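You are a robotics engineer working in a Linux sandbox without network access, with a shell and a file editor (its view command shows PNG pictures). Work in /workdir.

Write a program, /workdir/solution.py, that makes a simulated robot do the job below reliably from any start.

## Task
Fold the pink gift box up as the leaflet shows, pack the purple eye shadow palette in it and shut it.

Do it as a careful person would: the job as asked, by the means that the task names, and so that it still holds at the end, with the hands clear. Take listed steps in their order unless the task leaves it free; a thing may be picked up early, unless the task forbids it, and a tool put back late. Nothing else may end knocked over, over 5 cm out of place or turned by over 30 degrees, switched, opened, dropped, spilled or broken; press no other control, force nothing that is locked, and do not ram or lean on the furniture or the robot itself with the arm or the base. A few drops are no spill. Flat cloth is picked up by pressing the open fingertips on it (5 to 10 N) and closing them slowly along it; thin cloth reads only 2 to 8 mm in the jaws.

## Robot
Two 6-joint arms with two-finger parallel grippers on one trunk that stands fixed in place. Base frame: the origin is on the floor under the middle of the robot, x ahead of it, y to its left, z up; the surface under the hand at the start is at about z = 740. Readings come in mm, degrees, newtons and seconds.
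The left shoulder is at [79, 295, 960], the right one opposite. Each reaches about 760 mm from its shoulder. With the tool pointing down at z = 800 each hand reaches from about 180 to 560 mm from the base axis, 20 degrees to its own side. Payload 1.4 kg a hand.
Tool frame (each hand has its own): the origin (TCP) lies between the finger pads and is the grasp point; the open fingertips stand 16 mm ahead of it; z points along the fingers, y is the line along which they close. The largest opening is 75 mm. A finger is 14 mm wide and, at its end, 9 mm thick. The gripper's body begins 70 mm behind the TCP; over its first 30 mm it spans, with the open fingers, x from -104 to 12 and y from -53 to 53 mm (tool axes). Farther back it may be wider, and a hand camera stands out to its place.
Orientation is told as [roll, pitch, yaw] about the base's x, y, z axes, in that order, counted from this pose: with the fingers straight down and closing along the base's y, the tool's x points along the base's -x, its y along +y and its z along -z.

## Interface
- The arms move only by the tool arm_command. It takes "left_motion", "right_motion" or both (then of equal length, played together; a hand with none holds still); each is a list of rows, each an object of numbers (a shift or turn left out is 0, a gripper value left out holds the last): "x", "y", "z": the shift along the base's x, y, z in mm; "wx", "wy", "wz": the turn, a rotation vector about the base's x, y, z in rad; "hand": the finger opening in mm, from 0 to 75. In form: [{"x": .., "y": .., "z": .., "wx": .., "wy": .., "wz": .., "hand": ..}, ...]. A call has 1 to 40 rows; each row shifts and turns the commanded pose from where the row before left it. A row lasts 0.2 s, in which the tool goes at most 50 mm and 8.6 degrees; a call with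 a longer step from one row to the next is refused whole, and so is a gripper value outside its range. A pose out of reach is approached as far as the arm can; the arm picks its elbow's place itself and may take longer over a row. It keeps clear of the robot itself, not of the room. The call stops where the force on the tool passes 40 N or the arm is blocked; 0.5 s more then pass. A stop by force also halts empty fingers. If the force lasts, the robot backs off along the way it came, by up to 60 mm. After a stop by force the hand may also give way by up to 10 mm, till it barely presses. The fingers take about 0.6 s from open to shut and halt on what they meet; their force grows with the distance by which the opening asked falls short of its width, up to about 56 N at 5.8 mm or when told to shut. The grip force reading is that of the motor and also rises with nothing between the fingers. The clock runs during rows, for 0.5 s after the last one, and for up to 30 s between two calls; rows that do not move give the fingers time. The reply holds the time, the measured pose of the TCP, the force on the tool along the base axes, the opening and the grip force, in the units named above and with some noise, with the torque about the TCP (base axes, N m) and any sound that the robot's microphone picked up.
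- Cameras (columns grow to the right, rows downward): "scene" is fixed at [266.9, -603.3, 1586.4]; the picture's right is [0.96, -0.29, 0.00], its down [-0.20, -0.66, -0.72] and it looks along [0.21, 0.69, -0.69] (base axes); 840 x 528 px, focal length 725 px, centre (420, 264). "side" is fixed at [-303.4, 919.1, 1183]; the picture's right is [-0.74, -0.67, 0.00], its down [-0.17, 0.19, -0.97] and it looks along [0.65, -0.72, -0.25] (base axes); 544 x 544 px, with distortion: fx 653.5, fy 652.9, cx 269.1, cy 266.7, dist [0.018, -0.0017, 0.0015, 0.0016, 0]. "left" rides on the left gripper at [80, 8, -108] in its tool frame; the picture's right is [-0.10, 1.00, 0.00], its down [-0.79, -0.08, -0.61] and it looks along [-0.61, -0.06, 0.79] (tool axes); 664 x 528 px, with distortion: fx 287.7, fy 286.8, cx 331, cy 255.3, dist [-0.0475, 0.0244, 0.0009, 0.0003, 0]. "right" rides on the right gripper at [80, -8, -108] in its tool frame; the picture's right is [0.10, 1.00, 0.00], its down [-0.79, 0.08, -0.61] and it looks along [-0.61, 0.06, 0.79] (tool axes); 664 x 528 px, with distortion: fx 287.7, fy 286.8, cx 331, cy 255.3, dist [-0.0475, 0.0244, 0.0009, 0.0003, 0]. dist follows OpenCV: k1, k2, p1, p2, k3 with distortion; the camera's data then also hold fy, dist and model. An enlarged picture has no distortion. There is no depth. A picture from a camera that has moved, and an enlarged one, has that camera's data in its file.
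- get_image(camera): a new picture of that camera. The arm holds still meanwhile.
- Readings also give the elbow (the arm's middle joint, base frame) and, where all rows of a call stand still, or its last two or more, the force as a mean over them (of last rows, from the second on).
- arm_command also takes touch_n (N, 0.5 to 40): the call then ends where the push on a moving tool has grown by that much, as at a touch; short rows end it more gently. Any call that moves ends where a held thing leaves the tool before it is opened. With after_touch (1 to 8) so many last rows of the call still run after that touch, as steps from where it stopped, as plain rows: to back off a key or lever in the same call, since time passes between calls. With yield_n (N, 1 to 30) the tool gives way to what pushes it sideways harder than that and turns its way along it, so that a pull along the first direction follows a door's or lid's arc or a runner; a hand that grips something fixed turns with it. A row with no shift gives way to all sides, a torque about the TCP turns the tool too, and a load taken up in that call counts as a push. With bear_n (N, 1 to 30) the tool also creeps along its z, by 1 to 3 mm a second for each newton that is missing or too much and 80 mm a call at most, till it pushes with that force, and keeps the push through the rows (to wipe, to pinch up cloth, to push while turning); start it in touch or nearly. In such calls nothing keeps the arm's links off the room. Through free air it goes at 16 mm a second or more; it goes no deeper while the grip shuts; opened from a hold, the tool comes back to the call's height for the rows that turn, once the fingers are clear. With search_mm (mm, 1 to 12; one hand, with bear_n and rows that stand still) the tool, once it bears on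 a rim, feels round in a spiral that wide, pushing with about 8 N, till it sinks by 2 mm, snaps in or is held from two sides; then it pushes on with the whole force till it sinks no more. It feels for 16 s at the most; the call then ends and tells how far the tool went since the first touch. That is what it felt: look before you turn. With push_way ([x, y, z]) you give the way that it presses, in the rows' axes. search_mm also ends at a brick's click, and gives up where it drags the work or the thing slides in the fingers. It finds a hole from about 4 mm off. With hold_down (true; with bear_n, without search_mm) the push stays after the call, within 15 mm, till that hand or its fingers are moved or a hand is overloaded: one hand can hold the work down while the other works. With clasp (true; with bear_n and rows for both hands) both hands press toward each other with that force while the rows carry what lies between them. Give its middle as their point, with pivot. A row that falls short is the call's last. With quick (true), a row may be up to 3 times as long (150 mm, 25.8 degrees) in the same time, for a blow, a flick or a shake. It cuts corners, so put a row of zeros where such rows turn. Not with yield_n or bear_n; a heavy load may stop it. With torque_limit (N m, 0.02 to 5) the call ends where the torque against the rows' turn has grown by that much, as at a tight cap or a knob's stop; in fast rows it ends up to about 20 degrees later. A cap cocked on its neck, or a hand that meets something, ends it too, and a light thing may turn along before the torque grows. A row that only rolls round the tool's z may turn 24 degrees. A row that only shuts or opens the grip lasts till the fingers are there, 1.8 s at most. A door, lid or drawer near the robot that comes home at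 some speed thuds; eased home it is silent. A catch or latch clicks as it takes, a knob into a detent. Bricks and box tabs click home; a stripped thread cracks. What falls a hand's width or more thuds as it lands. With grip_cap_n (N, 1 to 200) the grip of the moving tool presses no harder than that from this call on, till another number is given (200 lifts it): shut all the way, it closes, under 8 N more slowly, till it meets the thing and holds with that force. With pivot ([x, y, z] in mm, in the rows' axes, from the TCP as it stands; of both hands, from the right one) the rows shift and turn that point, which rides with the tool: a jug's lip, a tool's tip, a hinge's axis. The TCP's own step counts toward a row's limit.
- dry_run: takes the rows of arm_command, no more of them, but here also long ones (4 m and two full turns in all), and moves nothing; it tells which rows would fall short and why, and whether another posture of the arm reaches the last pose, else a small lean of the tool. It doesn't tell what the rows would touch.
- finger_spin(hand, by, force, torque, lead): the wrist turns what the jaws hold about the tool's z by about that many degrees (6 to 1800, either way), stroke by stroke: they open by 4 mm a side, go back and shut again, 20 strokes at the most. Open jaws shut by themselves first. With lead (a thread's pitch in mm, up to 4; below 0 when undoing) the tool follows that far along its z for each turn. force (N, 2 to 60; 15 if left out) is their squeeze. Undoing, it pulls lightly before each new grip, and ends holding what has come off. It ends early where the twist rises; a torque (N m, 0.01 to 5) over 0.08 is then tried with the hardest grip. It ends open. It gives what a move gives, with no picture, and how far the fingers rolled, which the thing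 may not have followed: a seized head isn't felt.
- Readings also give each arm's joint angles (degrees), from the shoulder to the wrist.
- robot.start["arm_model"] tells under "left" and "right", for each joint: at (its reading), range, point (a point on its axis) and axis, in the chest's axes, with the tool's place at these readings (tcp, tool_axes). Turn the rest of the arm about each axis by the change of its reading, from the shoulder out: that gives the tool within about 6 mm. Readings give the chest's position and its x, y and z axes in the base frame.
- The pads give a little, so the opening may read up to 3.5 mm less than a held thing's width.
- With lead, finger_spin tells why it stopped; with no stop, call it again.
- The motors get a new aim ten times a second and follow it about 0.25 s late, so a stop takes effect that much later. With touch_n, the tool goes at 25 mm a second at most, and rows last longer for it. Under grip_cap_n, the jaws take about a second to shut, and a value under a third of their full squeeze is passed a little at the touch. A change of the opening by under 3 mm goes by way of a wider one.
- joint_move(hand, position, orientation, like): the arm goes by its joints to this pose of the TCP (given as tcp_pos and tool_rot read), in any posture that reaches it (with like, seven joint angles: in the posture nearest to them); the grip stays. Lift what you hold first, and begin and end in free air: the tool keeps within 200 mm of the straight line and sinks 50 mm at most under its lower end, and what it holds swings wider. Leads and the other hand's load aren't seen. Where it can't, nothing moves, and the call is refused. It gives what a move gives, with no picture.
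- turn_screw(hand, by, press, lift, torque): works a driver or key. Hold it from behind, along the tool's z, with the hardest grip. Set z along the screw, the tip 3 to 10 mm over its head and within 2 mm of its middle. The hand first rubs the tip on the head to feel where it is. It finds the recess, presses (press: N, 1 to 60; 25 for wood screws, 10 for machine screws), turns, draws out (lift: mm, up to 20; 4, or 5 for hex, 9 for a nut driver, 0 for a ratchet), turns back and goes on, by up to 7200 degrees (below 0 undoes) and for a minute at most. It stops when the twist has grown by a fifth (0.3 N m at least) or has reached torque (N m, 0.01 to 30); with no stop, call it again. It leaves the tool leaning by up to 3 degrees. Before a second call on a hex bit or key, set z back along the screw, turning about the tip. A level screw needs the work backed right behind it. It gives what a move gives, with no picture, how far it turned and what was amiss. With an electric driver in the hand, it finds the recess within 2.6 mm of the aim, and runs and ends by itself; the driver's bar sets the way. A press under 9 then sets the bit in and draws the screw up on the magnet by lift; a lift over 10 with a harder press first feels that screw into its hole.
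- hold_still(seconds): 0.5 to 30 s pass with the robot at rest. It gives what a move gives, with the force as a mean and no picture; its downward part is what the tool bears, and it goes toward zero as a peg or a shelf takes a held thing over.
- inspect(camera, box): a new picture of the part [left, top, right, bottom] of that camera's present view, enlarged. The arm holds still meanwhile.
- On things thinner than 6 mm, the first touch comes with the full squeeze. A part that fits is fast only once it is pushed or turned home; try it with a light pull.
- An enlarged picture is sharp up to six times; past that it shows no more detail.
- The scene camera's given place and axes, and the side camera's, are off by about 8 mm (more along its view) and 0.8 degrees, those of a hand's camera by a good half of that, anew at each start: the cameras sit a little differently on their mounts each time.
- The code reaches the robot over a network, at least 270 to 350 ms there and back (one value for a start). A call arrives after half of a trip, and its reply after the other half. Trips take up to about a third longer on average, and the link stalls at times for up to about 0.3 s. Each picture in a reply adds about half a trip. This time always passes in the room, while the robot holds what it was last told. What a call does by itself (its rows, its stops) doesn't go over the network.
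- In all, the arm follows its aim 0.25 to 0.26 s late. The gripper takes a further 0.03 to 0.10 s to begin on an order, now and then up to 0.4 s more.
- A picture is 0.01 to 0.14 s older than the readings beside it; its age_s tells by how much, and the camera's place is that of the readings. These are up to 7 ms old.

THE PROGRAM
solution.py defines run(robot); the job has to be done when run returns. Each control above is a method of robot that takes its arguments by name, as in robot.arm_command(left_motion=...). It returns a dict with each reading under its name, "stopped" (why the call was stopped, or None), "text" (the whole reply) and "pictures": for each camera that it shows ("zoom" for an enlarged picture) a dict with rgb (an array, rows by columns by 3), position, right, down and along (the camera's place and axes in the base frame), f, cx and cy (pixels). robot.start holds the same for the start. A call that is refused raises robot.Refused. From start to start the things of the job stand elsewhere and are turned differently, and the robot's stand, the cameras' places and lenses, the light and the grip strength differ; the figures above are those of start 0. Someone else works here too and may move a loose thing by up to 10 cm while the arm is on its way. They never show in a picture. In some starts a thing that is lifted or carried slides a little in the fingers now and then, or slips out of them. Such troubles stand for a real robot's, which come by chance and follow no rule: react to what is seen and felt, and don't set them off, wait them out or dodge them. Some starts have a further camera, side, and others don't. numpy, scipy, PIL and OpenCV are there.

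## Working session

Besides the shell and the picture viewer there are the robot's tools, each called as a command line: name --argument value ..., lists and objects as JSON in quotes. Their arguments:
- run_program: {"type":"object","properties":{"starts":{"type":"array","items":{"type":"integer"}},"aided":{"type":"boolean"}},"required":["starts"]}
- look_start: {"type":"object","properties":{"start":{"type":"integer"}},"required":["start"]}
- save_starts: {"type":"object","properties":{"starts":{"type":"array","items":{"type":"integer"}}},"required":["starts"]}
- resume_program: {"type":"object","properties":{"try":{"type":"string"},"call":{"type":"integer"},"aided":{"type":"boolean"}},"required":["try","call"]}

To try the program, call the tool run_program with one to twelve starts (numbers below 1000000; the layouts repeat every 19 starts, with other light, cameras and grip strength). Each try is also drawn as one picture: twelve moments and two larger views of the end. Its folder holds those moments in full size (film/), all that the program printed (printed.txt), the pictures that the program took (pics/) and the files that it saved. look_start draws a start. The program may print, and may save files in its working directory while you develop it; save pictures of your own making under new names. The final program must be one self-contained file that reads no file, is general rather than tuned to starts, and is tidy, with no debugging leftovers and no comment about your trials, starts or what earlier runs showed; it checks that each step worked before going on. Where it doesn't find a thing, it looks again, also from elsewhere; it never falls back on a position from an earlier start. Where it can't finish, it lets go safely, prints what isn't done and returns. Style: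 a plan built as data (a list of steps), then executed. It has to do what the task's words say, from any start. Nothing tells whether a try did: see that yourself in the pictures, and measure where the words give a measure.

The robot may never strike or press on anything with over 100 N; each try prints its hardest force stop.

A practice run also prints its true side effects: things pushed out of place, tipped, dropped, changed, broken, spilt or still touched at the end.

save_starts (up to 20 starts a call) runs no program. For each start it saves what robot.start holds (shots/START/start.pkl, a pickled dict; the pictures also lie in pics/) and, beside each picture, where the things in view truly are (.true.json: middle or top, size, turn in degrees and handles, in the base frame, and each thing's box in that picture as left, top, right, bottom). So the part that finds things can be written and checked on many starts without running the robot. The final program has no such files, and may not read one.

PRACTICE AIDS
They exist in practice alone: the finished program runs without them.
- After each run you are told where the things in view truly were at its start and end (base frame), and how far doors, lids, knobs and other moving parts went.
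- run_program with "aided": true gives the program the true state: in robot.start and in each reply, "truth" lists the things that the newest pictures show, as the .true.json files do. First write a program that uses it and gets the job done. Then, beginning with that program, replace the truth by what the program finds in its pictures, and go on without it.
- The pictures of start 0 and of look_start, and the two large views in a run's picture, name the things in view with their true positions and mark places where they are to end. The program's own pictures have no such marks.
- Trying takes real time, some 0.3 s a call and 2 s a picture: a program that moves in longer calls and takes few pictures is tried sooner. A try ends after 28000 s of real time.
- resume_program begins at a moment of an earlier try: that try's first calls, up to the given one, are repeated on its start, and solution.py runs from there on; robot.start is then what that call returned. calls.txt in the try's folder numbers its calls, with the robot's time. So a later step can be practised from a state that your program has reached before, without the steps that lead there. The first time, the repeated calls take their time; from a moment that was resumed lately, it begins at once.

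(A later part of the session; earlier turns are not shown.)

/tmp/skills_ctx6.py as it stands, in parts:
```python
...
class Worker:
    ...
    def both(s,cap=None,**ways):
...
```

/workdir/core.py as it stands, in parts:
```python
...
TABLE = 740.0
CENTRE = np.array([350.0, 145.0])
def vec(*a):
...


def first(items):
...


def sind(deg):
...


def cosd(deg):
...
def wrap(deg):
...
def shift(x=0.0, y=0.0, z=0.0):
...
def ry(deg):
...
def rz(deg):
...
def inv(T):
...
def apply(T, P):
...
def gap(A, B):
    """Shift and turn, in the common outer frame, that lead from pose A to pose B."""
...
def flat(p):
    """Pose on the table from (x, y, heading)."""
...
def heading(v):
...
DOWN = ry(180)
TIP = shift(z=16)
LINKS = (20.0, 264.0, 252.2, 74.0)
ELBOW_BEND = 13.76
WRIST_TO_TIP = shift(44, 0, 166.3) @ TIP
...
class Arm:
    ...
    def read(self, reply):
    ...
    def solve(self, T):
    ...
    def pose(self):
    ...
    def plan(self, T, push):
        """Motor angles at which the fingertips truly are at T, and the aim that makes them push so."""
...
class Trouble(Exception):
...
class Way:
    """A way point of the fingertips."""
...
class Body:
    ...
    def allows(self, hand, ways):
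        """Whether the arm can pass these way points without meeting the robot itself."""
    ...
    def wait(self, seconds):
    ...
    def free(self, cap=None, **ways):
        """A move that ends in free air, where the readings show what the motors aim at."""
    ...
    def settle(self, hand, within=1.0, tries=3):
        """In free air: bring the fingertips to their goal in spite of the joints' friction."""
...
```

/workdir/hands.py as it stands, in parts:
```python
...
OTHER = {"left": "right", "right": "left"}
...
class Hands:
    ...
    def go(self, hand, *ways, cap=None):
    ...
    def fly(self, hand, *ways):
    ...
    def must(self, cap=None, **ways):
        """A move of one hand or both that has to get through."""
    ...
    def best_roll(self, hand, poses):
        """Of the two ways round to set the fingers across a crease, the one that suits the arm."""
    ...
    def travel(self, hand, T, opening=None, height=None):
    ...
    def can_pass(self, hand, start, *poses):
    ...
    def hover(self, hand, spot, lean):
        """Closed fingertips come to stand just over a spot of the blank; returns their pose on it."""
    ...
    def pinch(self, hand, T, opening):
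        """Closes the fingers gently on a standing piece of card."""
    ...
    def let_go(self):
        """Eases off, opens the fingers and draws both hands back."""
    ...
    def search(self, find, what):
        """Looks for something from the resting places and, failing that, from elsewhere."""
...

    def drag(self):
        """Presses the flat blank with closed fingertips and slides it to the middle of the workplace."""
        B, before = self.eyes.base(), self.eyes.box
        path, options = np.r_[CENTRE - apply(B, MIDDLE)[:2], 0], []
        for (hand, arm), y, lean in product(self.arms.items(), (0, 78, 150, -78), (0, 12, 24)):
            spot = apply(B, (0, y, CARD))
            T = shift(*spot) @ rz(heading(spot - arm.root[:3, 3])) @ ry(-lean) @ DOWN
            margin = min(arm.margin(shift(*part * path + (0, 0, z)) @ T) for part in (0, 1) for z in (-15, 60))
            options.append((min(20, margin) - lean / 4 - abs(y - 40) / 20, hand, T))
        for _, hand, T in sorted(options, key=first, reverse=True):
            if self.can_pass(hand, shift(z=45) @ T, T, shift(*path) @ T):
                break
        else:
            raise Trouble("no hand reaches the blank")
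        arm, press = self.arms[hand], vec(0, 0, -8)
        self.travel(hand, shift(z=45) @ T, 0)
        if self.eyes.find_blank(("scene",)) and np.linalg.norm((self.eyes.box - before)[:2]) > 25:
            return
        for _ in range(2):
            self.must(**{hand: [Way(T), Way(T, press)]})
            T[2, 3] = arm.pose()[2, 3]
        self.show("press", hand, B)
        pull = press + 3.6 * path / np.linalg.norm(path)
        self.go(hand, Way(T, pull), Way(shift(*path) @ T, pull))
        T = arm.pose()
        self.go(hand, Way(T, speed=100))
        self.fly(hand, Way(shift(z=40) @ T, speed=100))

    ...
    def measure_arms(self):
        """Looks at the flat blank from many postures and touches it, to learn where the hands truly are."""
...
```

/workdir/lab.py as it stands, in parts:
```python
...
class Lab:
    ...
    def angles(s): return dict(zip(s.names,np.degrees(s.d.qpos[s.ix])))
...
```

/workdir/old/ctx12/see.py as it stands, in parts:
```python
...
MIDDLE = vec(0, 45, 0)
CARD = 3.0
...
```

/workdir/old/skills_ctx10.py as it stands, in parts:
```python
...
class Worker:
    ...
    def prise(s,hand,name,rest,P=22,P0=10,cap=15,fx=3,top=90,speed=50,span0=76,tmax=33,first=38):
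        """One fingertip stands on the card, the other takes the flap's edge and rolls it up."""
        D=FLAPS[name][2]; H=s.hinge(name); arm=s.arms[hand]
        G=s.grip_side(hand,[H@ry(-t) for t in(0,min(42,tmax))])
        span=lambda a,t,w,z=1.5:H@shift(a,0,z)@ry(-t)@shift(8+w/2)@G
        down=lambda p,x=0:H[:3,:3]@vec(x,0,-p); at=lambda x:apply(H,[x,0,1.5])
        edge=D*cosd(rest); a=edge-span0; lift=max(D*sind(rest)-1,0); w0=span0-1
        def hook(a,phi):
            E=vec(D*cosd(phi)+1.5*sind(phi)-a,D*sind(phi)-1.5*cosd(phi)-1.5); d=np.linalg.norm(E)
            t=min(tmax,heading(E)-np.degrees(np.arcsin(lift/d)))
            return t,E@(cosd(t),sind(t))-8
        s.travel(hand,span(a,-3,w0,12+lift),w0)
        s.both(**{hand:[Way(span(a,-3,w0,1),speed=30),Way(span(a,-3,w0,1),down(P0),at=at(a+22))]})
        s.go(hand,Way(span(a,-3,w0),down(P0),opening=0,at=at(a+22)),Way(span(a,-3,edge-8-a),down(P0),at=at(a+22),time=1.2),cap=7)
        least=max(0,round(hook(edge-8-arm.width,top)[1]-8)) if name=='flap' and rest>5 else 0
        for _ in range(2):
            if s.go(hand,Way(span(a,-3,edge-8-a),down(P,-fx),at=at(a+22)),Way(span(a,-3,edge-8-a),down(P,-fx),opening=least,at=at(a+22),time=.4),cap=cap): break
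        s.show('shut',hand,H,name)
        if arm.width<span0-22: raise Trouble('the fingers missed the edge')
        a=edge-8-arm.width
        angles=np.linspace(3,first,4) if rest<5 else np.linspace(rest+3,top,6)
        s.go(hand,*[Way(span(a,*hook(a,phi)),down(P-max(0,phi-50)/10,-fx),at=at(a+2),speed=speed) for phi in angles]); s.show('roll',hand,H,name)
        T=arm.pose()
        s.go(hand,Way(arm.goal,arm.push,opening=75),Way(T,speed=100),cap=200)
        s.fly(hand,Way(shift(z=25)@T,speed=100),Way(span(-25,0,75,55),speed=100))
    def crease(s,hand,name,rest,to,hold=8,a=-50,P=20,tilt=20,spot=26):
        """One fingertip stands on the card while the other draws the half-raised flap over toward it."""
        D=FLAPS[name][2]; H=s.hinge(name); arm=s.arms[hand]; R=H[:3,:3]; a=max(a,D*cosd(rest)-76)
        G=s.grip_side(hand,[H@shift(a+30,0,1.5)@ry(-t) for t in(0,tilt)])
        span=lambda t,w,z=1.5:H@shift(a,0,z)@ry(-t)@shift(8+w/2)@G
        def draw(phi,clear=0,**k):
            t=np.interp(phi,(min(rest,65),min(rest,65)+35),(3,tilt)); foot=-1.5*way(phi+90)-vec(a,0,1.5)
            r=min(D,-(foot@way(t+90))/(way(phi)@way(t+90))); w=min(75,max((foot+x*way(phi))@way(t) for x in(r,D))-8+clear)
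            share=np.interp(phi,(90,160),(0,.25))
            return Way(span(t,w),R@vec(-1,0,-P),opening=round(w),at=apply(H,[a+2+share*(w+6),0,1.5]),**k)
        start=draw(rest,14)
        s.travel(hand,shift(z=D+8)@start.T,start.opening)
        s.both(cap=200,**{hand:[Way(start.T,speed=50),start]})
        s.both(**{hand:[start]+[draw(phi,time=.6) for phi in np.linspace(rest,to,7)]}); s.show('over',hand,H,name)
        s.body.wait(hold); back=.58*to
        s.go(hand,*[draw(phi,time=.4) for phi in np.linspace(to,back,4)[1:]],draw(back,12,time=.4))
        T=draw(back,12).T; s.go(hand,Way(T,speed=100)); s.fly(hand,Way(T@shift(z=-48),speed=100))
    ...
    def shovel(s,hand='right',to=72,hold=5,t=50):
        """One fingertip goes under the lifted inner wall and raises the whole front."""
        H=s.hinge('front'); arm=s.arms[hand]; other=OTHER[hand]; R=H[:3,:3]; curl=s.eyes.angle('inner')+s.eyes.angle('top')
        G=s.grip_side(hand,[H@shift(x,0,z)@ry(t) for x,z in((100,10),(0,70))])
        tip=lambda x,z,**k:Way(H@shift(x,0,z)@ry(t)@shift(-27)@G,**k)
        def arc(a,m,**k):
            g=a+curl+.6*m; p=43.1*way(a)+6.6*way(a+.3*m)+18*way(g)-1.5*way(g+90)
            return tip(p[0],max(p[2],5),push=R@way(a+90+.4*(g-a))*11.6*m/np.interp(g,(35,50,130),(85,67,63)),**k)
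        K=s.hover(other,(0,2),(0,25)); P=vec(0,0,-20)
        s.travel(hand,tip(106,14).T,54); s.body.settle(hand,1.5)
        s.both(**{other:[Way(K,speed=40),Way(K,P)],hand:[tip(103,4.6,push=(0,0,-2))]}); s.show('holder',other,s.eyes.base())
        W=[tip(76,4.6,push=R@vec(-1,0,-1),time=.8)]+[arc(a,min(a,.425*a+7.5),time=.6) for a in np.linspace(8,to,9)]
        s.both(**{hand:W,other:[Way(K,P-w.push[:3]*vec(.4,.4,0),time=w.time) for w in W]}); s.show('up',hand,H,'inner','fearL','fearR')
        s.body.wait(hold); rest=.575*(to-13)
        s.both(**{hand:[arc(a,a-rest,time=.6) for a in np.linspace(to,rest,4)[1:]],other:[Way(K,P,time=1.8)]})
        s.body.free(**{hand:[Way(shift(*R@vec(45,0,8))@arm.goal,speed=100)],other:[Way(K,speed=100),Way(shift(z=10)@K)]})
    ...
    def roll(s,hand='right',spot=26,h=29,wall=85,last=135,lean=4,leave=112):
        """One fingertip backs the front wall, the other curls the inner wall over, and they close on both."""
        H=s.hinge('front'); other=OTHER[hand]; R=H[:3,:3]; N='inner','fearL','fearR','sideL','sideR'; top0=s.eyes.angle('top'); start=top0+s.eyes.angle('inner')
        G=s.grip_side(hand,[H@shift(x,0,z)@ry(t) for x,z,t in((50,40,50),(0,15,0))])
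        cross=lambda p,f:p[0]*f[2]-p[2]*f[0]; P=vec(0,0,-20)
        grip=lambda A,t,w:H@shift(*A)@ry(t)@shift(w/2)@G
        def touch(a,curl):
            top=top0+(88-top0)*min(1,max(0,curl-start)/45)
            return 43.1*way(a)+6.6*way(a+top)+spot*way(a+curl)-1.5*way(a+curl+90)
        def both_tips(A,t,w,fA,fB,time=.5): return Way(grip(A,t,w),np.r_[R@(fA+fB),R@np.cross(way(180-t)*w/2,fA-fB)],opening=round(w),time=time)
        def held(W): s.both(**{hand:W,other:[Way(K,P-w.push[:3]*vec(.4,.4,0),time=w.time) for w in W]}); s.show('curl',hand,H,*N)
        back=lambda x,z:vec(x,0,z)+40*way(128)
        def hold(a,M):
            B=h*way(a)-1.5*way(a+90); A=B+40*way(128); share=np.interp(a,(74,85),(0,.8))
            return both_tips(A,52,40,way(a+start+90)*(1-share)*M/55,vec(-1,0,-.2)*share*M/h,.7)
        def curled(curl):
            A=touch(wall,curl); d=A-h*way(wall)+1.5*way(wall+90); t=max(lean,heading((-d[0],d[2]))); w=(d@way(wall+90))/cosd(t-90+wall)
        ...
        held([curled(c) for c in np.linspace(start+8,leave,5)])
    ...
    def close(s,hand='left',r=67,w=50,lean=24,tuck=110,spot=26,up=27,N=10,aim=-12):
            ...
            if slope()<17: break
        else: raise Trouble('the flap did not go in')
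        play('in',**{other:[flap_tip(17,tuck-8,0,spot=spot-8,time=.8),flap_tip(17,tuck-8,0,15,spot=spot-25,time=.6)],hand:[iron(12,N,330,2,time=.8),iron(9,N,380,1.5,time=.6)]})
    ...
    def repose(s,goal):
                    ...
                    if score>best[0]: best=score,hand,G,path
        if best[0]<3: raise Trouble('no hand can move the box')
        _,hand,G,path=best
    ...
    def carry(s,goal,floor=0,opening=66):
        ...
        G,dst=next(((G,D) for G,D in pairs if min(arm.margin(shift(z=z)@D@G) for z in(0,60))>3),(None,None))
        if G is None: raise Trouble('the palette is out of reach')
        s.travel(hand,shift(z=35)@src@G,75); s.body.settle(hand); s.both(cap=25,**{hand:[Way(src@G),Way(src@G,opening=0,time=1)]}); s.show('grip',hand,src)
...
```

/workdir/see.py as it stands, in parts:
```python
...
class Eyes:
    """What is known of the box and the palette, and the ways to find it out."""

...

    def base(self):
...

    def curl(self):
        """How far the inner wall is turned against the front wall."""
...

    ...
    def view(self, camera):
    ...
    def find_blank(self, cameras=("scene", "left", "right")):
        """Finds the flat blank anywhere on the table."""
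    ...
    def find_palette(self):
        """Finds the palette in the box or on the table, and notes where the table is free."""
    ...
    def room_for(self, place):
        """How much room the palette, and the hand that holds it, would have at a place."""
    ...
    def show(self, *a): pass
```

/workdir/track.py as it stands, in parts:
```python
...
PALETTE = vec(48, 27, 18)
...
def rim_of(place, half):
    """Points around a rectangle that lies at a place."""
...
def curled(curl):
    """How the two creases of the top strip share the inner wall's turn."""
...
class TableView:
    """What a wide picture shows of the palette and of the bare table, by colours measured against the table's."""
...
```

```bash
cd /workdir; python - <<'E'
s=open('hands.py').read()
a=s.index("    def drag(self)"); b=s.index("        for _ in range(2):\n            self.must(**{hand: [Way(T), Way(T, press)]})")
s=s[:a]+'''    def reach_blank(self):
        """A hand comes to stand over the flat blank; returns the hand, its pose on the card and the way to slide it."""
        B, options = self.eyes.base(), []
        path = np.r_[CENTRE - self.eyes.middle(), 0]
        for (hand, arm), y, lean in product(self.arms.items(), (0, 78, 150, -78), (0, 12, 24)):
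            spot = apply(B, (0, y, CARD))
            T = shift(*spot) @ rz(heading(spot - arm.root[:3, 3])) @ ry(-lean) @ DOWN
            margin = min(arm.margin(shift(*part * path + (0, 0, z)) @ T) for part in (0, 1) for z in (-15, 60))
            options.append((min(20, margin) - lean / 4 - abs(y - 40) / 20, hand, T))
        for _, hand, T in sorted(options, key=first, reverse=True):
            if self.can_pass(hand, shift(z=45) @ T, T, shift(*path) @ T):
                self.travel(hand, shift(z=45) @ T, 0)
                return hand, T, path
        raise Trouble("no hand reaches the blank")

    def drag(self):
        """Presses the flat blank with closed fingertips and slides it to the middle of the workplace."""
        before = self.eyes.middle()
        hand, T, path = self.reach_blank()
        if self.eyes.find_blank(("scene",)) and np.linalg.norm(self.eyes.middle() - before) > 30:
            self.rest()
            hand, T, path = self.reach_blank()
        arm, press = self.arms[hand], vec(0, 0, -8)
'''+s[b:]
s=s.replace('self.show("press", hand, B)','self.show("press", hand, self.eyes.base())')
open('hands.py','w').write(s)
s=open('see.py').read()
s=s.replace('''    def curl(self):''','''    def middle(self):
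        return apply(self.base(), MIDDLE)[:2]

    def curl(self):''')
open('see.py','w').write(s)
E
cat > skills.py <<'E'
from hands import *

Flap = namedtuple("Flap", "crease outward width")
FLAPS = {"sideR": Flap((76.5, 0), 0, 43), "sideL": Flap((-76.5, 0), 180, 43),
         "wingR": Flap((72, 163), 0, 35), "wingL": Flap((-72, 163), 180, 35),
         "flap": Flap((0, 202.5), 90, 34.2), "inner": Flap((0, -103), -90, 44),
         "front": Flap((0, -56.6), -90, 43.1), "back": Flap((0, 56.6), 90, 42.8)}
FRONT, STRIP, BACK, LID = 43.1, 6.6, 42.8, 103.1
FINGER = 8
FACE = CARD / 2


def ray(angle):
    """The direction of a panel that is turned up by this angle, in its crease's frame."""
    return vec(cosd(angle), 0, sind(angle))


class Folder(Hands):
    """The ways of bending the card. Each works in the frame of a crease: x outward, y along it, z up."""

    def hinge(self, name):
        return self.eyes.base() @ shift(*FLAPS[name].crease, FACE) @ rz(FLAPS[name].outward)

    def fold(self, name, to):
        """Bends a side, a wing or the flap further, in the way that its present angle allows."""
        self.eyes.moved.add(name)
        rest = max(0, self.eyes.angles[name])
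        if rest < 33:
            self.prise(name, rest)
        else:
            self.crease(name, rest, to)

    def prise(self, name, rest, span=76, most_tilt=48, start=38, end=90, speed=35, hand="left"):
        """One fingertip stands on the card while the other takes the flap's edge and rolls it up."""
        arm, H, width = self.arms[hand], self.hinge(name), FLAPS[name].width
        edge, lift = width * cosd(rest), max(width * sind(rest) - 1, 0)
        anchor, level, error, wide = edge - span, -2.3, 0, span - 1
        G = self.best_roll(hand, [H @ shift(anchor + 30, 0, z) @ ry(-t) for z, t in ((FACE, 0), (20, min(42, most_tilt)))])

        def stand(tilt, opening, z=FACE, x=None):
            return H @ shift(anchor if x is None else x, 0, z) @ ry(-tilt - error) @ shift(FINGER + opening / 2) @ G

        def press(T, force, at, hold_back=0, **options):
            return Way(T, H[:3, :3] @ vec(-hold_back, 0, -force), at=apply(H, (anchor + at, 0, FACE)), **options)

        def hook(angle, x):
            corner = width * ray(angle) - FACE * ray(angle + 90) - (x, 0, FACE)
            tilt = min(most_tilt, heading(corner[::2]) - np.degrees(np.arcsin(lift / np.linalg.norm(corner))))
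            return tilt, corner @ ray(tilt) - FINGER

        most_tilt = next((t for t in range(most_tilt, 20, -3) if arm.margin(stand(t, 45, x=anchor + 5), 18 * PRESS) > 2), 20)
        self.travel(hand, stand(level, wide, 12 + lift), wide)
        self.must(**{hand: [Way(stand(level, wide, 1), speed=30), press(stand(level, wide, 1), 12, 32)]})
        error = np.clip(np.degrees(np.arcsin(H[:3, 0] @ arm.pose()[:3, 2])) - level, -3, 3)
        apart, near = stand(level, wide), stand(level, span - FINGER)
        self.go(hand, press(apart, 16, 12), press(apart, 16, 12, opening=0), press(near, 16, 9, time=1.2), cap=7)
        least = max(0, round(hook(end, edge - FINGER - arm.width)[1] - 8)) if name == "flap" and rest > 5 else 0
        for _ in range(2):
            if self.go(hand, press(near, 23, 6, 3), press(near, 23, 6, 3, opening=least, time=0.4), cap=15 if rest < 5 else 12):
                break
        self.show("shut", hand, H, name)
        if arm.width < span - 24:
            raise Trouble("the fingers missed the edge")
        anchor = edge - FINGER - arm.width
        stroke = [hook(angle, anchor) for angle in (np.linspace(3, start, 4) if rest < 5 else np.linspace(rest + 3, end, 6))]
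        self.go(hand, *[press(stand(t, w), min(22, 11 / sind(max(t, 5))), 2, 3, speed=speed) for t, w in stroke])
        self.show("roll", hand, H, name)
        T = arm.pose()
        self.go(hand, Way(arm.goal, arm.push, opening=75), Way(T, speed=100), cap=200)
        self.fly(hand, Way(shift(z=25) @ T, speed=100), Way(stand(0, 75, 55, -25), speed=100))

    def crease(self, name, rest, to, hand="left"):
        """One fingertip stands on the card while the other draws the half-raised flap over toward it."""
        H, width = self.hinge(name), FLAPS[name].width
        anchor = max(-50, width * cosd(rest) - 76)
        G = self.best_roll(hand, [H @ shift(anchor + 30, 0, FACE) @ ry(-tilt) for tilt in (0, 20)])

        def draw(angle, clear=0, time=0):
            tilt = np.interp(angle - min(rest, 65), (0, 35), (3, 20))
            foot = -FACE * ray(angle + 90) - (anchor, 0, FACE)
            contact = min(width, -(foot @ ray(tilt + 90)) / (ray(angle) @ ray(tilt + 90)))
            opening = min(75, max((foot + r * ray(angle)) @ ray(tilt) for r in (contact, width)) - FINGER + clear)
            at = apply(H, (anchor + 2 + np.interp(angle, (90, 160), (0, 0.25)) * (opening + 6), 0, FACE))
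            T = H @ shift(anchor, 0, FACE) @ ry(-tilt) @ shift(FINGER + opening / 2) @ G
            push = H[:3, :3] @ vec(-1, 0, -np.interp(angle, (50, 75), (20, 15)))
            return Way(T, push, opening=round(opening), at=at, time=time)

        start, back = draw(rest, 14), 0.58 * to
        self.travel(hand, shift(z=width + 8) @ start.T, start.opening)
        self.must(200, **{hand: [Way(start.T, speed=50), start]})
        self.must(**{hand: [start, draw(rest, time=1)] + [draw(angle, time=0.8) for angle in np.linspace(rest, to, 7)[1:]]})
        self.show("over", hand, H, name)
        self.body.wait(8)
        self.go(hand, *[draw(angle, time=0.4) for angle in np.linspace(to, back, 4)[1:]], draw(back, 12, 0.4))
        self.go(hand, Way(draw(back, 12).T, speed=100))
        self.fly(hand, Way(draw(back, 12).T @ shift(z=-48), speed=100))

    def turn_ear(self, name, to):
        """Pinches an ear and turns it in with the wrist, while the other hand holds the blank down."""
        self.eyes.moved.add(name)
        at_back, side = name.startswith("b"), 1 if name.endswith("R") else -1
        hand, holder, end = ("left", "right", 1) if at_back else ("right", "left", -1)
        B, rest, back = self.eyes.base(), self.eyes.angles[name] + 2, 0.58 * to + 3
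        H = B @ shift(side * 76.5, end * 53.2, FACE) @ ry(side * 3)
        leaning = shift(*B[:3, 0] * side * 32 * sind(87 - self.eyes.angles["side" + name[-1]]))

        def grip(angle, roll, z=19):
            return H @ rz(end * (90 + side * angle)) @ shift(52 if roll and at_back else 42, 0, z) @ rz(roll) @ DOWN

        roll = max((0, 180), key=lambda r: min(self.arms[hand].margin(grip(angle, r)) for angle in np.linspace(rest, to, 9)))
        K = self.hover(holder, (25, 150), 20) if holder == "left" else self.hover(holder, (0, -120), -20)
        self.travel(hand, leaning @ grip(rest, roll, 58), 36)
        self.body.settle(hand, 2)
        self.pinch(hand, leaning @ grip(rest, roll), 36)
        self.show("pinch", hand, B, name, "side" + name[-1])
        turn = [Way(grip(angle, roll), speed=100) for angle in np.linspace(rest + 18, to, 9)]
        self.must(**{holder: [Way(K, speed=40), Way(K, 12 * PRESS)],
                     hand: [Way(leaning @ grip(rest, roll), time=1.2), Way(grip(rest, roll))] + turn})
        self.show("bent", hand, B, name, "side" + name[-1])
        self.body.wait(7)
        self.go(hand, *[Way(grip(angle, roll), speed=100) for angle in np.linspace(to - 10, back, 5)])
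        self.body.free(**{holder: [Way(K, speed=100), Way(shift(z=10) @ K)],
                          hand: [Way(grip(back, roll), opening=26, time=0.6), Way(grip(back, roll, 58), speed=100)]})

    def lift_inner(self):
        """Lifts the inner wall's edge off the table, far enough for a finger to get under it."""
        self.eyes.moved.add("inner")
        self.prise("inner", max(0, self.eyes.curl()), span=73, most_tilt=27, start=48, end=52, speed=30)

    def shovel(self, to=72, hand="right", holder="left"):
        """One fingertip goes under the lifted inner wall and raises the whole front."""
        self.eyes.moved |= {"front", "inner"}
        H, curl, hold, rest = self.hinge("front"), self.eyes.curl(), vec(0, 0, -20), 0.575 * (to - 13)
        R, G = H[:3, :3], self.best_roll(hand, [H @ shift(x, 0, z) @ ry(50) for x, z in ((100, 10), (0, 70))])

        def tip(x, z, push=(0, 0, 0), time=0):
            return Way(H @ shift(x, 0, z) @ ry(50) @ shift(-27) @ G, push, time=time)

        def arc(wall, strain):
            inner = wall + curl + 0.6 * strain
            x, _, z = FRONT * ray(wall) + STRIP * ray(wall + 0.3 * strain) + 18 * ray(inner) - FACE * ray(inner + 90)
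            force = 11.6 * strain / np.interp(inner, (35, 50, 130), (85, 67, 63))
            return tip(x, max(z, 5), R @ ray(wall + 90 + 0.4 * (inner - wall)) * force, 0.6)

        K = self.hover(holder, (0, 2), 25)
        self.travel(hand, tip(106, 14).T, 54)
        self.body.settle(hand, 1.5)
        self.must(**{holder: [Way(K, speed=40), Way(K, hold)], hand: [tip(103, 4.6, (0, 0, -2))]})
        lifting = [tip(76, 4.6, R @ vec(-1, 0, -1), 0.8)] + [arc(a, min(a, 0.425 * a + 7.5)) for a in np.linspace(8, to, 9)]
        self.must(**{hand: lifting, holder: self.resisting(K, lifting)})
        self.show("up", hand, H, "inner", "fearL", "fearR")
        self.body.wait(5)
        self.must(**{hand: [arc(a, a - rest) for a in np.linspace(to, rest, 4)[1:]], holder: [Way(K, hold, time=1.8)]})
        self.body.free(**{hand: [Way(shift(*R @ vec(45, 0, 8)) @ self.arms[hand].goal, speed=100)],
                          holder: [Way(K, speed=100), Way(shift(z=10) @ K)]})

    @staticmethod
    def resisting(K, ways):
        """Way points of the hand that holds the base down against these of the other."""
        return [Way(K, vec(0, 0, -20) - way.push[:3] * (0.4, 0.4, 0), time=way.time) for way in ways]

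    def front_angles(self, front, curl):
        """The front wall's angle and curl; seen end-on they are vague, so near the usual ones these weigh more."""
        seen, usual = vec(self.eyes.angles["front"], self.eyes.curl()), vec(front, curl)
        return usual + 0.25 * (seen - usual) if (np.abs(seen - usual) < (7, 16)).all() else seen

    def nip(self, hand="right"):
        """Pinches the inner wall together with the narrow top strip, and bends the strip's own crease."""
        self.eyes.moved |= {"front", "inner"}
        arm, H, (front, curl) = self.arms[hand], self.hinge("front"), self.front_angles(47.5, 18)
        start, back = front + curl, min(front + 58, 102)
        G = self.best_roll(hand, [H @ shift(35, 0, z) @ ry(90 - a) for a, z in ((start, 30), (100, 15))]) @ shift(8)

        def grip(wall, inner, off=0):
            return H @ shift(*FRONT * ray(wall)) @ ry(90 - inner) @ shift(z=off + 1) @ G

        def turn(wall, inner, force, speed=60):
            return Way(grip(wall, inner), H[:3, :3] @ vec(0.1, 0, -1) * force, moment=-H[:3, 1] * 20 * force, speed=speed)

        to = next((a for a in range(118, 90, -2) if arm.margin(grip(12, a), turn(12, a, 20).push) > 2), 90)
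        self.travel(hand, grip(front, start, 56), 32)
        self.go(hand, Way(grip(front, start, 16)))
        self.body.settle(hand)
        self.pinch(hand, grip(front, start), 32)
        self.show("pinch", hand, H, "inner")
        bend = zip((25, 15, 10, 10), np.linspace(start + 15, to, 4), (16, 20, 20, 16))
        self.must(**{hand: [turn(front - 8, start + 6, 12)] + [turn(*point, 70) for point in bend]})
        self.show("bent %d" % to, hand, H, "inner")
        self.body.wait(5)
        self.go(hand, Way(grip(front - 4, back), PRESS, speed=70), Way(grip(front - 4, back), opening=40, time=0.6))
        self.fly(hand, Way(grip(front, back, 56), speed=100))

    def roll(self, wall=85, hand="right", holder="left"):
        """One fingertip backs the front wall, the other curls the inner wall over, and they close on both."""
        self.eyes.moved |= {"front", "inner"}
        H, start = self.hinge("front"), min(100, self.front_angles(38, 64)[1])
        R, top = H[:3, :3], curled(start)["top"]
        G = self.best_roll(hand, [H @ shift(x, 0, z) @ ry(tilt) for x, z, tilt in ((50, 40, 50), (0, 15, 0))])

        def tips(upper, tilt, opening, on_upper=np.zeros(3), on_lower=np.zeros(3), time=0.5):
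            push = np.r_[R @ (on_upper + on_lower), R @ np.cross(ray(180 - tilt) * opening / 2, on_upper - on_lower)]
            return Way(H @ shift(*upper) @ ry(tilt) @ shift(opening / 2) @ G, push, opening=round(opening), time=time)

        def backing(angle):
            return 29 * ray(angle) - FACE * ray(angle + 90)

        def raising(angle, moment):
            share = np.interp(angle, (74, 85), (0, 0.8))
            forces = ray(angle + start + 90) * (1 - share) * moment / 55, vec(-1, 0, -0.2) * share * moment / 29
            return tips(backing(angle) + 40 * ray(128), 52, 40, *forces, time=0.7)

        def curling(curl):
            strip = np.interp(curl - start, (0, 45), (top, 88))
            upper = FRONT * ray(wall) + STRIP * ray(wall + strip) + 26 * ray(wall + curl) - FACE * ray(wall + curl + 90)
            apart = upper - backing(wall)
            tilt = max(4, heading((-apart[0], apart[2])))
            opening = apart @ ray(wall + 90) / cosd(tilt - 90 + wall)
            on_upper = ray(wall + curl + 90) * min(1, (curl - start) / 50) * 230 / 26
            support = max(0, 190 + np.cross(upper, on_upper)[1]) / ((upper - opening * ray(180 - tilt)) @ ray(wall))
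            on_lower = support * (ray(wall + 90) - ray(wall) * np.interp(curl, (95, 120), (0.2, 0.55)))
            return tips(upper, tilt, opening, on_upper, on_lower)

        def down(force):
            return Way(H @ shift(-12, 0, 8) @ G, force * PRESS[:3], moment=-H[:3, 1] * 20 * force, opening=30, time=0.8)

        self.travel(hand, tips(vec(72, 0, 25) + 40 * ray(128), 52, 40).T, 40)
        self.body.settle(hand, 1.5)
        K = self.hover(holder, (0, 2), 25)
        self.must(200, **{holder: [Way(K, speed=40), Way(K, 20 * PRESS)]})
        up = [Way(tips(vec(44, 0, 24) + 40 * ray(128), 52, 40).T, time=0.8), raising(64, 70), raising(74, 135), raising(wall, 190)]
        for ways in (up, [curling(curl) for curl in np.linspace(start + 8, 112, 5)]):
            self.must(**{hand: ways, holder: self.resisting(K, ways)})
            self.show("curl", hand, H, "inner", "fearL", "fearR", "sideL", "sideR")
        self.go(holder, Way(K, speed=100))
        self.fly(holder, Way(K @ shift(z=-50)), Way(shift(*R @ vec(-50, 0, 0)) @ K @ shift(z=-50), speed=150))
        self.go(hand, curling(123.5), curling(135), down(5))
        self.show("curl", hand, H, "inner", "fearL", "fearR", "sideL", "sideR")
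        for force in (11, 17):
            if (inv(H) @ self.arms[hand].pose())[2, 3] > 20:
                self.go(hand, down(force))
                self.show("harder", hand, H, "inner", "fearL", "fearR", "sideL", "sideR")
        self.clinch(hand, H, G)

    def clinch(self, hand, H, G):
        """Squeezes the front wall and the inner wall together and eases off, so that the tabs drop into their slots."""
        arm = self.arms[hand]
        for opening in (20, 13, 9, 5.5, 9, 5.5, 9, 13):
            self.go(hand, Way(H @ shift(FACE - max(opening, 9.6) / 2, 0, 6) @ G, opening=opening, time=0.8))
            self.show("clinch", hand, H, "inner")
        self.go(hand, Way(arm.goal, opening=24, time=1))
        self.fly(hand, Way(shift(z=70) @ arm.goal))

    def squeeze_front(self, hand="right"):
        """The front stands and its inner wall hangs over the ears: closes the fingers on both."""
        self.eyes.moved |= {"front", "inner"}
        H = self.hinge("front")
        G = self.best_roll(hand, [H @ shift(-20, 0, z) for z in (6, 80)])
        self.travel(hand, H @ shift(-11, 0, 65) @ G, 36)
        self.body.settle(hand)
        down = [Way(H @ shift(-12, 0, z) @ G, (0, 0, -force), moment=-H[:3, 1] * 100, opening=opening, time=0.8)
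                for z, opening, force in ((22, 32, 7), (8, 30, 5))]
        self.must(200, **{hand: [Way(H @ shift(-11, 0, 30) @ G, opening=36)] + down})
        self.clinch(hand, H, G)

    def press_front(self, hand="right"):
        """Presses on top of the rolled front wall, which clicks its tabs home."""
        self.eyes.moved |= {"front", "inner"}
        H = self.hinge("front")
        T = H @ shift(-5, 0, 45) @ self.best_roll(hand, [H @ shift(z=45)])
        self.travel(hand, shift(z=15) @ T, 0)
        self.body.settle(hand)
        self.go(hand, Way(T, speed=40), Way(T, 23 * PRESS, time=2.4))
        self.show("press", hand, H, "inner")
        self.go(hand, Way(T, speed=100))
        self.fly(hand, Way(shift(z=35) @ T))

    def raise_lid(self, hand="left", holder="right"):
        """Pinches the standing flap and swings the lid, with the back wall, up by it."""
        self.eyes.moved |= {"back", "flap"}
        H, flap = self.hinge("back"), self.eyes.angles["flap"]

        def on_flap(back, flap, off=14):
            return H @ ry(-back) @ shift(BACK + LID) @ ry(90 - flap) @ shift(z=off)

        def swing(back, moment):
            T = on_flap(back, flap - min(10, back / 6)) @ G
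            return Way(T, H[:3, :3] @ ray(back + 90) * moment / (BACK + LID), speed=80)

        G = self.best_roll(hand, [on_flap(0, flap), on_flap(55, flap - 10)])
        to = next((a for a in range(55, 34, -3) if self.arms[hand].margin(swing(a, 200).T, swing(a, 200).push) > 3), 34)
        start, rest = max(0, self.eyes.angles["back"]), 0.52 * to
        self.travel(hand, on_flap(start, flap, 55) @ G, 40)
        self.pinch(hand, on_flap(start, flap) @ G, 40)
        K = self.hover(holder, (0, 0), -26)
        self.must(**{holder: [Way(K, speed=40), Way(K, 14 * PRESS)]})
        self.must(**{hand: [swing(a, 200) for a in np.linspace(start + 8, to, 6)]})
        self.show("up %d" % to, hand, H, "back", "lid", "flap")
        self.body.wait(3)
        self.must(**{hand: [swing(a, 0) for a in np.linspace(to, rest, 4)[1:]] + [Way(on_flap(rest, flap) @ G, opening=40, time=0.6)]})
        self.body.free(**{hand: [Way(on_flap(rest, flap, 50) @ G, speed=100)],
                          holder: [Way(K, speed=100), Way(K @ shift(z=-50), speed=100)]})

    def lid_pusher(self, hand, opening):
        """Makes way points of fingertips on the outside of the lid: the upper one leads, then both lie flat on it."""
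        H = self.hinge("back")
        G = self.best_roll(hand, [H @ shift(x, 0, z) @ ry(tilt) for x, z, tilt in ((150, 40, 45), (20, 110, 45), (-40, 45, 0))])

        def push(back, lid, spot, force=0, drag=0, clear=0, at=None, **options):
            slope = back + lid
            hinge = BACK * ray(back) - (FACE + clear) * ray(slope + 90)
            T = H @ shift(*hinge + spot * ray(slope)) @ ry(min(180 - slope, 45)) @ shift(FINGER + opening / 2) @ G
            force = H[:3, :3] @ (ray(slope + 90) - drag * ray(slope)) * force
            return Way(T, force, at=apply(H, hinge + (at or spot) * ray(slope)), opening=opening, **options)

        return push

    def stand_back(self, hand="left", holder="right"):
        """Pushes the lid from behind till the back wall stands upright, while the other hand holds the base."""
        self.eyes.moved |= {"back", "flap"}
        push, start, lid = self.lid_pusher(hand, 0), self.eyes.angles["back"], self.eyes.angles["lid"]

        def spot(back):
            return np.interp(back, (45, 85), (92, 70))

        behind = push(start, lid, spot(start), clear=15).T
        self.travel(hand, behind @ shift(z=-25), 0)
        K = self.hover(holder, (0, 0), -26)
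        self.must(**{holder: [Way(K, speed=40), Way(K, 14 * PRESS)], hand: [Way(behind)]})
        up = [push(a, lid, spot(a), min(220, 6 * (a - start)) / (43 + spot(a)), 0.3, time=0.6) for a in np.linspace(start, 90, 7)]
        self.must(**{hand: up + [push(90, lid + 8, spot(90), 2.5, 0.3, time=0.6)]})
        self.show("upright", hand, self.hinge("back"), "back", "lid", "flap")
        self.body.wait(8)
        away = push(50, lid, spot(50), clear=15)
        self.must(**{hand: [push(a, lid, spot(a), (a - 50) / 25, time=0.6) for a in (80, 65, 50)] + [away]})
        self.body.free(**{hand: [Way(away.T @ shift(z=-25), speed=100)],
                          holder: [Way(K, speed=100), Way(K @ shift(z=-50), speed=100)]})

    def shut_lid(self, hand="left"):
        """Lays open fingertips flat on the lid and presses it level, once its flap is inside the box."""
        self.eyes.moved |= {"back", "lid"}
        push, back, lid = self.lid_pusher(hand, 50), self.eyes.angles["back"], self.eyes.angles["lid"]

        def iron(slope, force, moment, forward, time=0.8):
            return push(90, 90 - slope, 67, force, (sind(slope) - forward / force) / cosd(slope), at=moment / force, time=time)

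        if back + lid < 155:
            self.tuck(hand, push, iron)
        else:
            self.travel(hand, push(90, min(90, back + lid - 90), 67, clear=15).T, 50)
        self.go(hand, iron(3, 12, 550, 1), iron(0, 15, 760, 0))
        self.body.wait(2)
        self.show("held", hand, self.hinge("back"), "back", "lid", "flap")
        self.go(hand, push(90, 90, 67, speed=100))
        self.fly(hand, push(90, 90, 67, clear=45))

    def tuck(self, hand, push, iron, up=27, bent=110):
        """One hand lowers the lid; the other first keeps the box from sliding and then tucks the flap in."""
        H, other, (back, lid, flap) = self.hinge("back"), OTHER[hand], map(self.eyes.angles.get, ("back", "lid", "flap"))
        R, G = H[:3, :3], self.best_roll(other, [H @ shift(-121, 0, 5) @ ry(-45), H @ shift(-110, 0, 70) @ ry(-24)])
        stop, behind = H @ shift(-121, 0, 4.2) @ ry(-45) @ G, push(back, lid, 67, clear=15).T

        def on_flap(slope, flap, force, clear=0, spot=26, **options):
            way = 180 - slope + flap
            point = BACK * ray(90) + LID * ray(180 - slope) + spot * ray(way) - (FACE + clear) * ray(way + 90)
            return Way(H @ shift(*point) @ ry(-24) @ shift(-FINGER) @ G, R @ ray(-12) * force, **options)

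        self.travel(other, shift(*R @ vec(-6, 0, 10)) @ stop, 0)
        self.body.settle(other)
        self.travel(hand, behind @ shift(z=-35), 50)
        self.must(**{other: [Way(stop, speed=40), Way(stop, 14 * PRESS)], hand: [Way(behind)]})
        ways = [push(a, lid, 67, min(200, 4.5 * (a - back)) / 110, 0.45, time=0.7) for a in np.linspace(back, 90, 4)[1:]]
        for slope, *load in ((76, 3.8, 255, 3.3), (60, 3.6, 240, 2.3), (45, 4, 225, 1.8), (35, 6, 220, 2)):
            ways += [iron(slope, *load, 0.9)] * int(slope < 85 - lid)
        self.must(200, **{hand: ways + [iron(up, 10, 220, 2.2, 0.9)]})
        self.show("lower", "lid", H)
        self.go(other, Way(stop, speed=100))
        self.fly(other, Way(shift(*R @ vec(-20, 0, 30)) @ stop, speed=100), on_flap(up, flap, 0, 12, speed=120))
        self.body.settle(other)
        force = 4.2 * (bent - min(flap, 70)) / 26
        stroke = list(zip(np.linspace(flap, bent, 4), np.linspace(0, force, 4)))
        self.must(**{other: [on_flap(up, a, f, time=0.7) for a, f in stroke], hand: [iron(up, 10, 170, 2.2 + f / 2, 0.7) for _, f in stroke]})
        self.show("tuck", "lid", H)
        for _ in range(3):
            lag = R[:, 0] @ gap(self.arms[other].pose(), self.arms[other].goal)[:3]
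            if lag < 1.5:
                break
            force += min(2.5, lag / 2)
            self.must(**{other: [on_flap(up, bent, force, time=0.6)], hand: [iron(up, 10, 170, 2.2 + force / 2, 0.6)]})
            self.show("more", "lid", H)
        for extra in (0.5, 2.5, 4.5):
            self.must(**{other: [on_flap(slope, bent, force + extra, spot=spot, time=0.8) for slope, spot in ((22, 26), (17, 21))],
                         hand: [iron(slope, 10, 240, 2.2 + force / 2) for slope in (21, 14.5)]})
            self.show("sink", "lid", H)
            if heading(-(R.T @ self.arms[hand].pose()[:3, 2])[::-2]) < 17:
                break
        else:
            raise Trouble("the flap did not go in")
        self.must(**{other: [on_flap(17, bent - 8, 0, spot=18, time=0.8), on_flap(17, bent - 8, 0, 15, 1, time=0.6)],
                     hand: [iron(12, 10, 330, 2), iron(9, 10, 380, 1.5, 0.6)]})
        self.show("in", "lid", H)
        self.go(other, Way(shift(*R @ vec(-45, 0, 10)) @ self.arms[other].goal, speed=100))

    def repose(self, goal):
        """Pinches a standing side and slides the box toward a place, as far as one wrist can."""
        turn, (start, end) = wrap(goal[2] - self.eyes.box[2]), (apply(flat(p), MIDDLE) for p in (self.eyes.box, goal))
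        moves, options = [shift(*start + u * (end - start)) @ rz(u * turn) @ shift(*-start) for u in np.linspace(0, 1, 21)], []
        for name, (hand, arm), roll in product(("sideL", "sideR"), self.arms.items(), (90, -90)):
            rest, path = self.eyes.angles[name], []
            G = self.hinge(name) @ ry(90 - min(90, rest + 4)) @ shift(z=24) @ rz(roll) @ DOWN
            if rest < 50 or arm.margin(G @ shift(z=-40)) < 4:
                continue
            for T in (shift(z=3) @ move @ G for move in moves):
                if min(arm.margin(T), arm.margin(T @ shift(z=-40))) < 4 or path and abs(arm.solve(T)[5] - arm.solve(path[-1])[5]) > 60:
                    break
                path.append(T)
            options += [(n + min(map(arm.margin, path[:n])) / 100, hand, G, path[:n]) for n in range(len(path), 2, -5)]
        for _, hand, G, path in sorted(options, key=first, reverse=True):
            if self.can_pass(hand, G @ shift(z=-35), G, *path[::3], path[-1], path[-1] @ shift(z=-40)):
                break
        else:
            raise Trouble("no hand can move the box")
        self.travel(hand, G @ shift(z=-35), 40)
        self.pinch(hand, G, 40)
        B, T = moves[len(path) - 1] @ self.eyes.base(), shift(z=-3) @ path[-1]
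        self.must(**{hand: [Way(P, speed=100) for P in path]})
        self.eyes.box = vec(*B[:2, 3], heading(B[:2, 0]))
        self.body.settle(hand, 2)
        self.go(hand, Way(T, time=0.4), Way(T, opening=40, time=0.6))
        self.fly(hand, Way(T @ shift(z=-40), speed=100))

    def palette_grips(self, place, goal, most_lean=30, spare=3):
        """The right hand's poses for taking the palette at one place and leaving it at another, the most upright first."""
        arm = self.arms["right"]
        for lean, roll, turn in product((0, 10, -10, 20, -18, 30), (0, 180), (0, 180)):
            G = rz(roll) @ shift(z=4 + abs(lean) / 8) @ ry(-lean) @ DOWN
            ends = flat(place) @ G, flat(goal) @ rz(turn) @ G
            if abs(lean) <= most_lean and min(arm.margin(shift(z=z) @ T) for T in ends for z in (0, 60)) > spare:
                yield ends

    def reach_palette(self, goal, hand="right"):
        """The open hand comes to stand over the palette, and makes sure that it still lies there."""
        for _ in range(3):
            place = self.eyes.palette
            for take, leave in self.palette_grips(place, goal):
                if all(self.can_pass(hand, shift(z=45) @ T, T) for T in (take, leave)):
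                    break
            else:
                raise Trouble("the palette is out of reach")
            self.travel(hand, shift(z=50) @ take, 75)
            seen = TableView(self.eyes.view(hand)).find_palette()
            self.show("palette", None if seen is None else (seen - place).round(1))
            if seen is None:
                break
            if np.linalg.norm((seen - place)[:2]) < 7 and abs(wrap(2 * (seen - place)[2])) < 16:
                return take, leave
            self.eyes.palette = seen
        raise Trouble("the palette is not where it was")

    def carry(self, goal, floor=0, hand="right"):
        """Picks the palette up across its width and lays it down elsewhere."""
        arm, (take, leave) = self.arms[hand], self.reach_palette(goal)
        self.go(hand, Way(shift(z=30) @ take))
        self.body.settle(hand)
        self.must(25, **{hand: [Way(take), Way(take, opening=0, time=1)]})
        self.show("grip", hand, flat(self.eyes.palette))
        for T in (shift(z=floor) @ leave, take):
            if not 48 < arm.width < 58:
                raise Trouble("the fingers do not hold the palette")
            with suppress(Trouble, self.body.robot.Refused):
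                self.travel(hand, shift(z=55) @ T, height=TABLE + 62)
                break
        self.body.settle(hand)
        self.go(hand, Way(T, speed=40))
        self.show("down", hand, T)
        self.go(hand, Way(T, opening=66, time=0.8), cap=200)
        self.fly(hand, Way(shift(z=60) @ T, speed=80))
E
cat > job.py <<'E'
from skills import *

FOR_SIDES, FOR_FRONT_EARS = vec(382, 113, 45), vec(336, 46, 19)
FOR_BACK_EARS, FOR_LID = vec(370, 108, -13), vec(376, 50, -5)


def clearance(place):
    """How far a palette that lies so stays from all the places that the blank will cover."""
    P = rim_of(place, PALETTE)
    distances = [np.linalg.norm(P - CENTRE, axis=1).min() - 205]
    for box in (FOR_FRONT_EARS, FOR_BACK_EARS, FOR_LID):
        out = np.abs((P - box[:2]) @ rz(box[2])[:2, :2] - (0, 43)) - (82, 194)
        distances.append(np.where(out.max(1) > 0, np.linalg.norm(out.clip(0), axis=1), out.max(1)).min())
    return min(distances)


class Job(Folder):
    """The steps that need a choice, and the tests of whether a step is done."""

    def __init__(self, body, eyes):
        super().__init__(body, eyes)
        self.measured = self.squeezed = self.locked = False
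        self.first_side = None

    def look(self, palette=False):
        self.search(self.eyes.find_box if self.measured else self.eyes.find_blank, "the box")
        if palette:
            self.search(self.eyes.find_palette, "the palette")
        self.show("LOOK")

    def at(self, place):
        return np.linalg.norm((self.eyes.box - place)[:2]) < 18 and abs(wrap(self.eyes.box[2] - place[2])) < 6

    def centred(self):
        return np.linalg.norm(self.eyes.middle() - CENTRE) < 30

    def measure(self):
        self.measure_arms()
        self.measured = True

    def can_carry(self, place, goal, most_lean, spare=3):
        return any(self.palette_grips(place, goal, most_lean, spare))

    def palette_clear(self):
        return clearance(self.eyes.palette) > 4 and self.can_carry(self.eyes.palette, FOR_LID, 20)

    def park_palette(self):
        """Lays the palette on bare table that the blank will not need, within easy reach."""
        now, options = self.eyes.palette, []
        for place in np.array(list(product(range(330, 580, 10), range(-260, -30, 10), range(0, 180, 20))), float):
            room = min(clearance(place), self.eyes.room_for(place))
            options.append((min(room, 35) - np.linalg.norm((place - now)[:2]) / 50, room, place))
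        options.sort(key=first, reverse=True)
        for least, lean in ((12, 10), (12, 20), (6, 20)):
            for _, room, place in options:
                if room > least and self.can_carry(place, FOR_LID, lean, 8) and self.can_carry(now, place, 30):
                    self.show("park", place, room)
                    return self.carry(place)
        raise Trouble("there is no free place for the palette")

    def far_side(self):
        """The side that lies further from the robot at first: the table is sure to be under it."""
        self.first_side = self.first_side or max(("sideL", "sideR"), key=lambda name: self.hinge(name)[0, 3])
        return self.first_side

    def front_rolled(self):
        return self.eyes.angles["front"] > 80 and self.eyes.curl() > 160

    def lock_front(self):
        """Does what the front wall needs next: rolling over, pressing home, or squeezing once more."""
        press, self.squeezed = self.squeezed and self.front_rolled(), False
        if press:
            self.press_front()
            self.locked = self.body.clicks > 0
            self.eyes.angles.update(fearL=90, fearR=90)
            return
        if self.eyes.angles["front"] < 75:
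            self.roll()
        else:
            self.squeeze_front()
        self.squeezed = True

    def pack(self):
        self.carry(self.eyes.box, CARD)

    def packed(self):
        return np.linalg.norm((self.eyes.palette - self.eyes.box)[:2]) < 10

    def shut(self):
        return self.eyes.angles["back"] > 80 and self.eyes.angles["back"] + self.eyes.angles["lid"] > 176


Step = namedtuple("Step", "what act done tries place palette", defaults=(None, False))


def bent(name, least):
    return lambda job: job.eyes.angles[name] >= least


def folding(what, name, to, least, place):
    return Step(what, lambda job: job.fold(name, to), bent(name, least), 12, place)


def turning(what, name, to, least, place):
    return Step(what, lambda job: job.turn_ear(name, to), bent(name, least), 4, place)


PLAN = [
    Step("slide the blank to the middle", Job.drag, Job.centred, 6),
    Step("measure the arms", Job.measure, lambda job: job.measured, 3),
    Step("put the palette aside", Job.park_palette, Job.palette_clear, 6, palette=True),
    Step("fold the first side up", lambda job: job.fold(job.far_side(), 153), lambda job: bent(job.far_side(), 76)(job), 12),
    folding("fold the left side up", "sideL", 153, 76, FOR_SIDES),
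    folding("fold the right side up", "sideR", 153, 76, FOR_SIDES),
    turning("turn the left front ear in", "fearL", 135, 70, FOR_FRONT_EARS),
    turning("turn the right front ear in", "fearR", 135, 70, FOR_FRONT_EARS),
    turning("turn the left back ear in", "bearL", 156, 84, FOR_BACK_EARS),
    turning("turn the right back ear in", "bearR", 156, 84, FOR_BACK_EARS),
    Step("lift the inner wall", Job.lift_inner, lambda job: job.eyes.curl() >= 11, 7, FOR_BACK_EARS),
    Step("raise the front wall", Job.shovel, bent("front", 28), 3, FOR_BACK_EARS),
    Step("crease the top of the front wall", Job.nip, lambda job: job.eyes.curl() >= 48, 3, FOR_LID),
    Step("roll the front wall over the ears and click it home", Job.lock_front, lambda job: job.locked and job.front_rolled(), 14, FOR_LID),
    folding("crease the left wing", "wingL", 160, 86, FOR_LID),
    folding("crease the right wing", "wingR", 160, 86, FOR_LID),
    folding("crease the flap", "flap", 115, 56, FOR_LID),
    Step("raise the back wall", Job.raise_lid, bent("back", 15), 3, FOR_LID),
    Step("stand the back wall up", Job.stand_back, bent("back", 40), 3),
    Step("pack the palette", Job.pack, Job.packed, 6, palette=True),
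    Step("shut the lid", Job.shut_lid, Job.shut, 4),
]


def carry_out(job, step):
    """Tries a step till a look shows that it is done, first bringing the box to where the arms can do it."""
    tries = moves = 0
    if job.eyes.box is None or step.palette:
        job.look(step.palette)
    while not step.done(job):
        if tries == step.tries or moves == 10:
            raise Trouble("it did not work in %d tries" % tries)
        try:
            if step.place is None or job.at(step.place):
                tries += 1
                job.show("step", step.what)
                step.act(job)
            else:
                moves += 1
                job.show("move", step.place)
                job.repose(step.place)
        except (Trouble, job.body.robot.Refused) as trouble:
            print("%s: %s" % (step.what, trouble))
            job.show("TROUBLE", trouble)
            job.let_go()
        job.look(step.palette)


def execute(job, plan):
    for number, step in enumerate(plan):
        try:
            carry_out(job, step)
        except (Trouble, job.body.robot.Refused) as trouble:
            job.let_go()
            print("Stopped, because %s. Not done: %s." % (trouble, "; ".join(left.what for left in plan[number:])))
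            return
    print("The box is folded, the palette is in it and the lid is shut.")


def run(robot):
    body = Body(robot)
    execute(Job(body, Eyes(body)), PLAN)
E
python - <<'E'
s=open('/workdir/core.py').read()
s=s.replace("TIP = shift(z=16)\n","TIP = shift(z=16)\nPRESS = vec(0, 0, -1, 0, 0, 0)\n")
open('/workdir/core.py','w').write(s)
E
python -c "import job"
```

```text
(no output)
```

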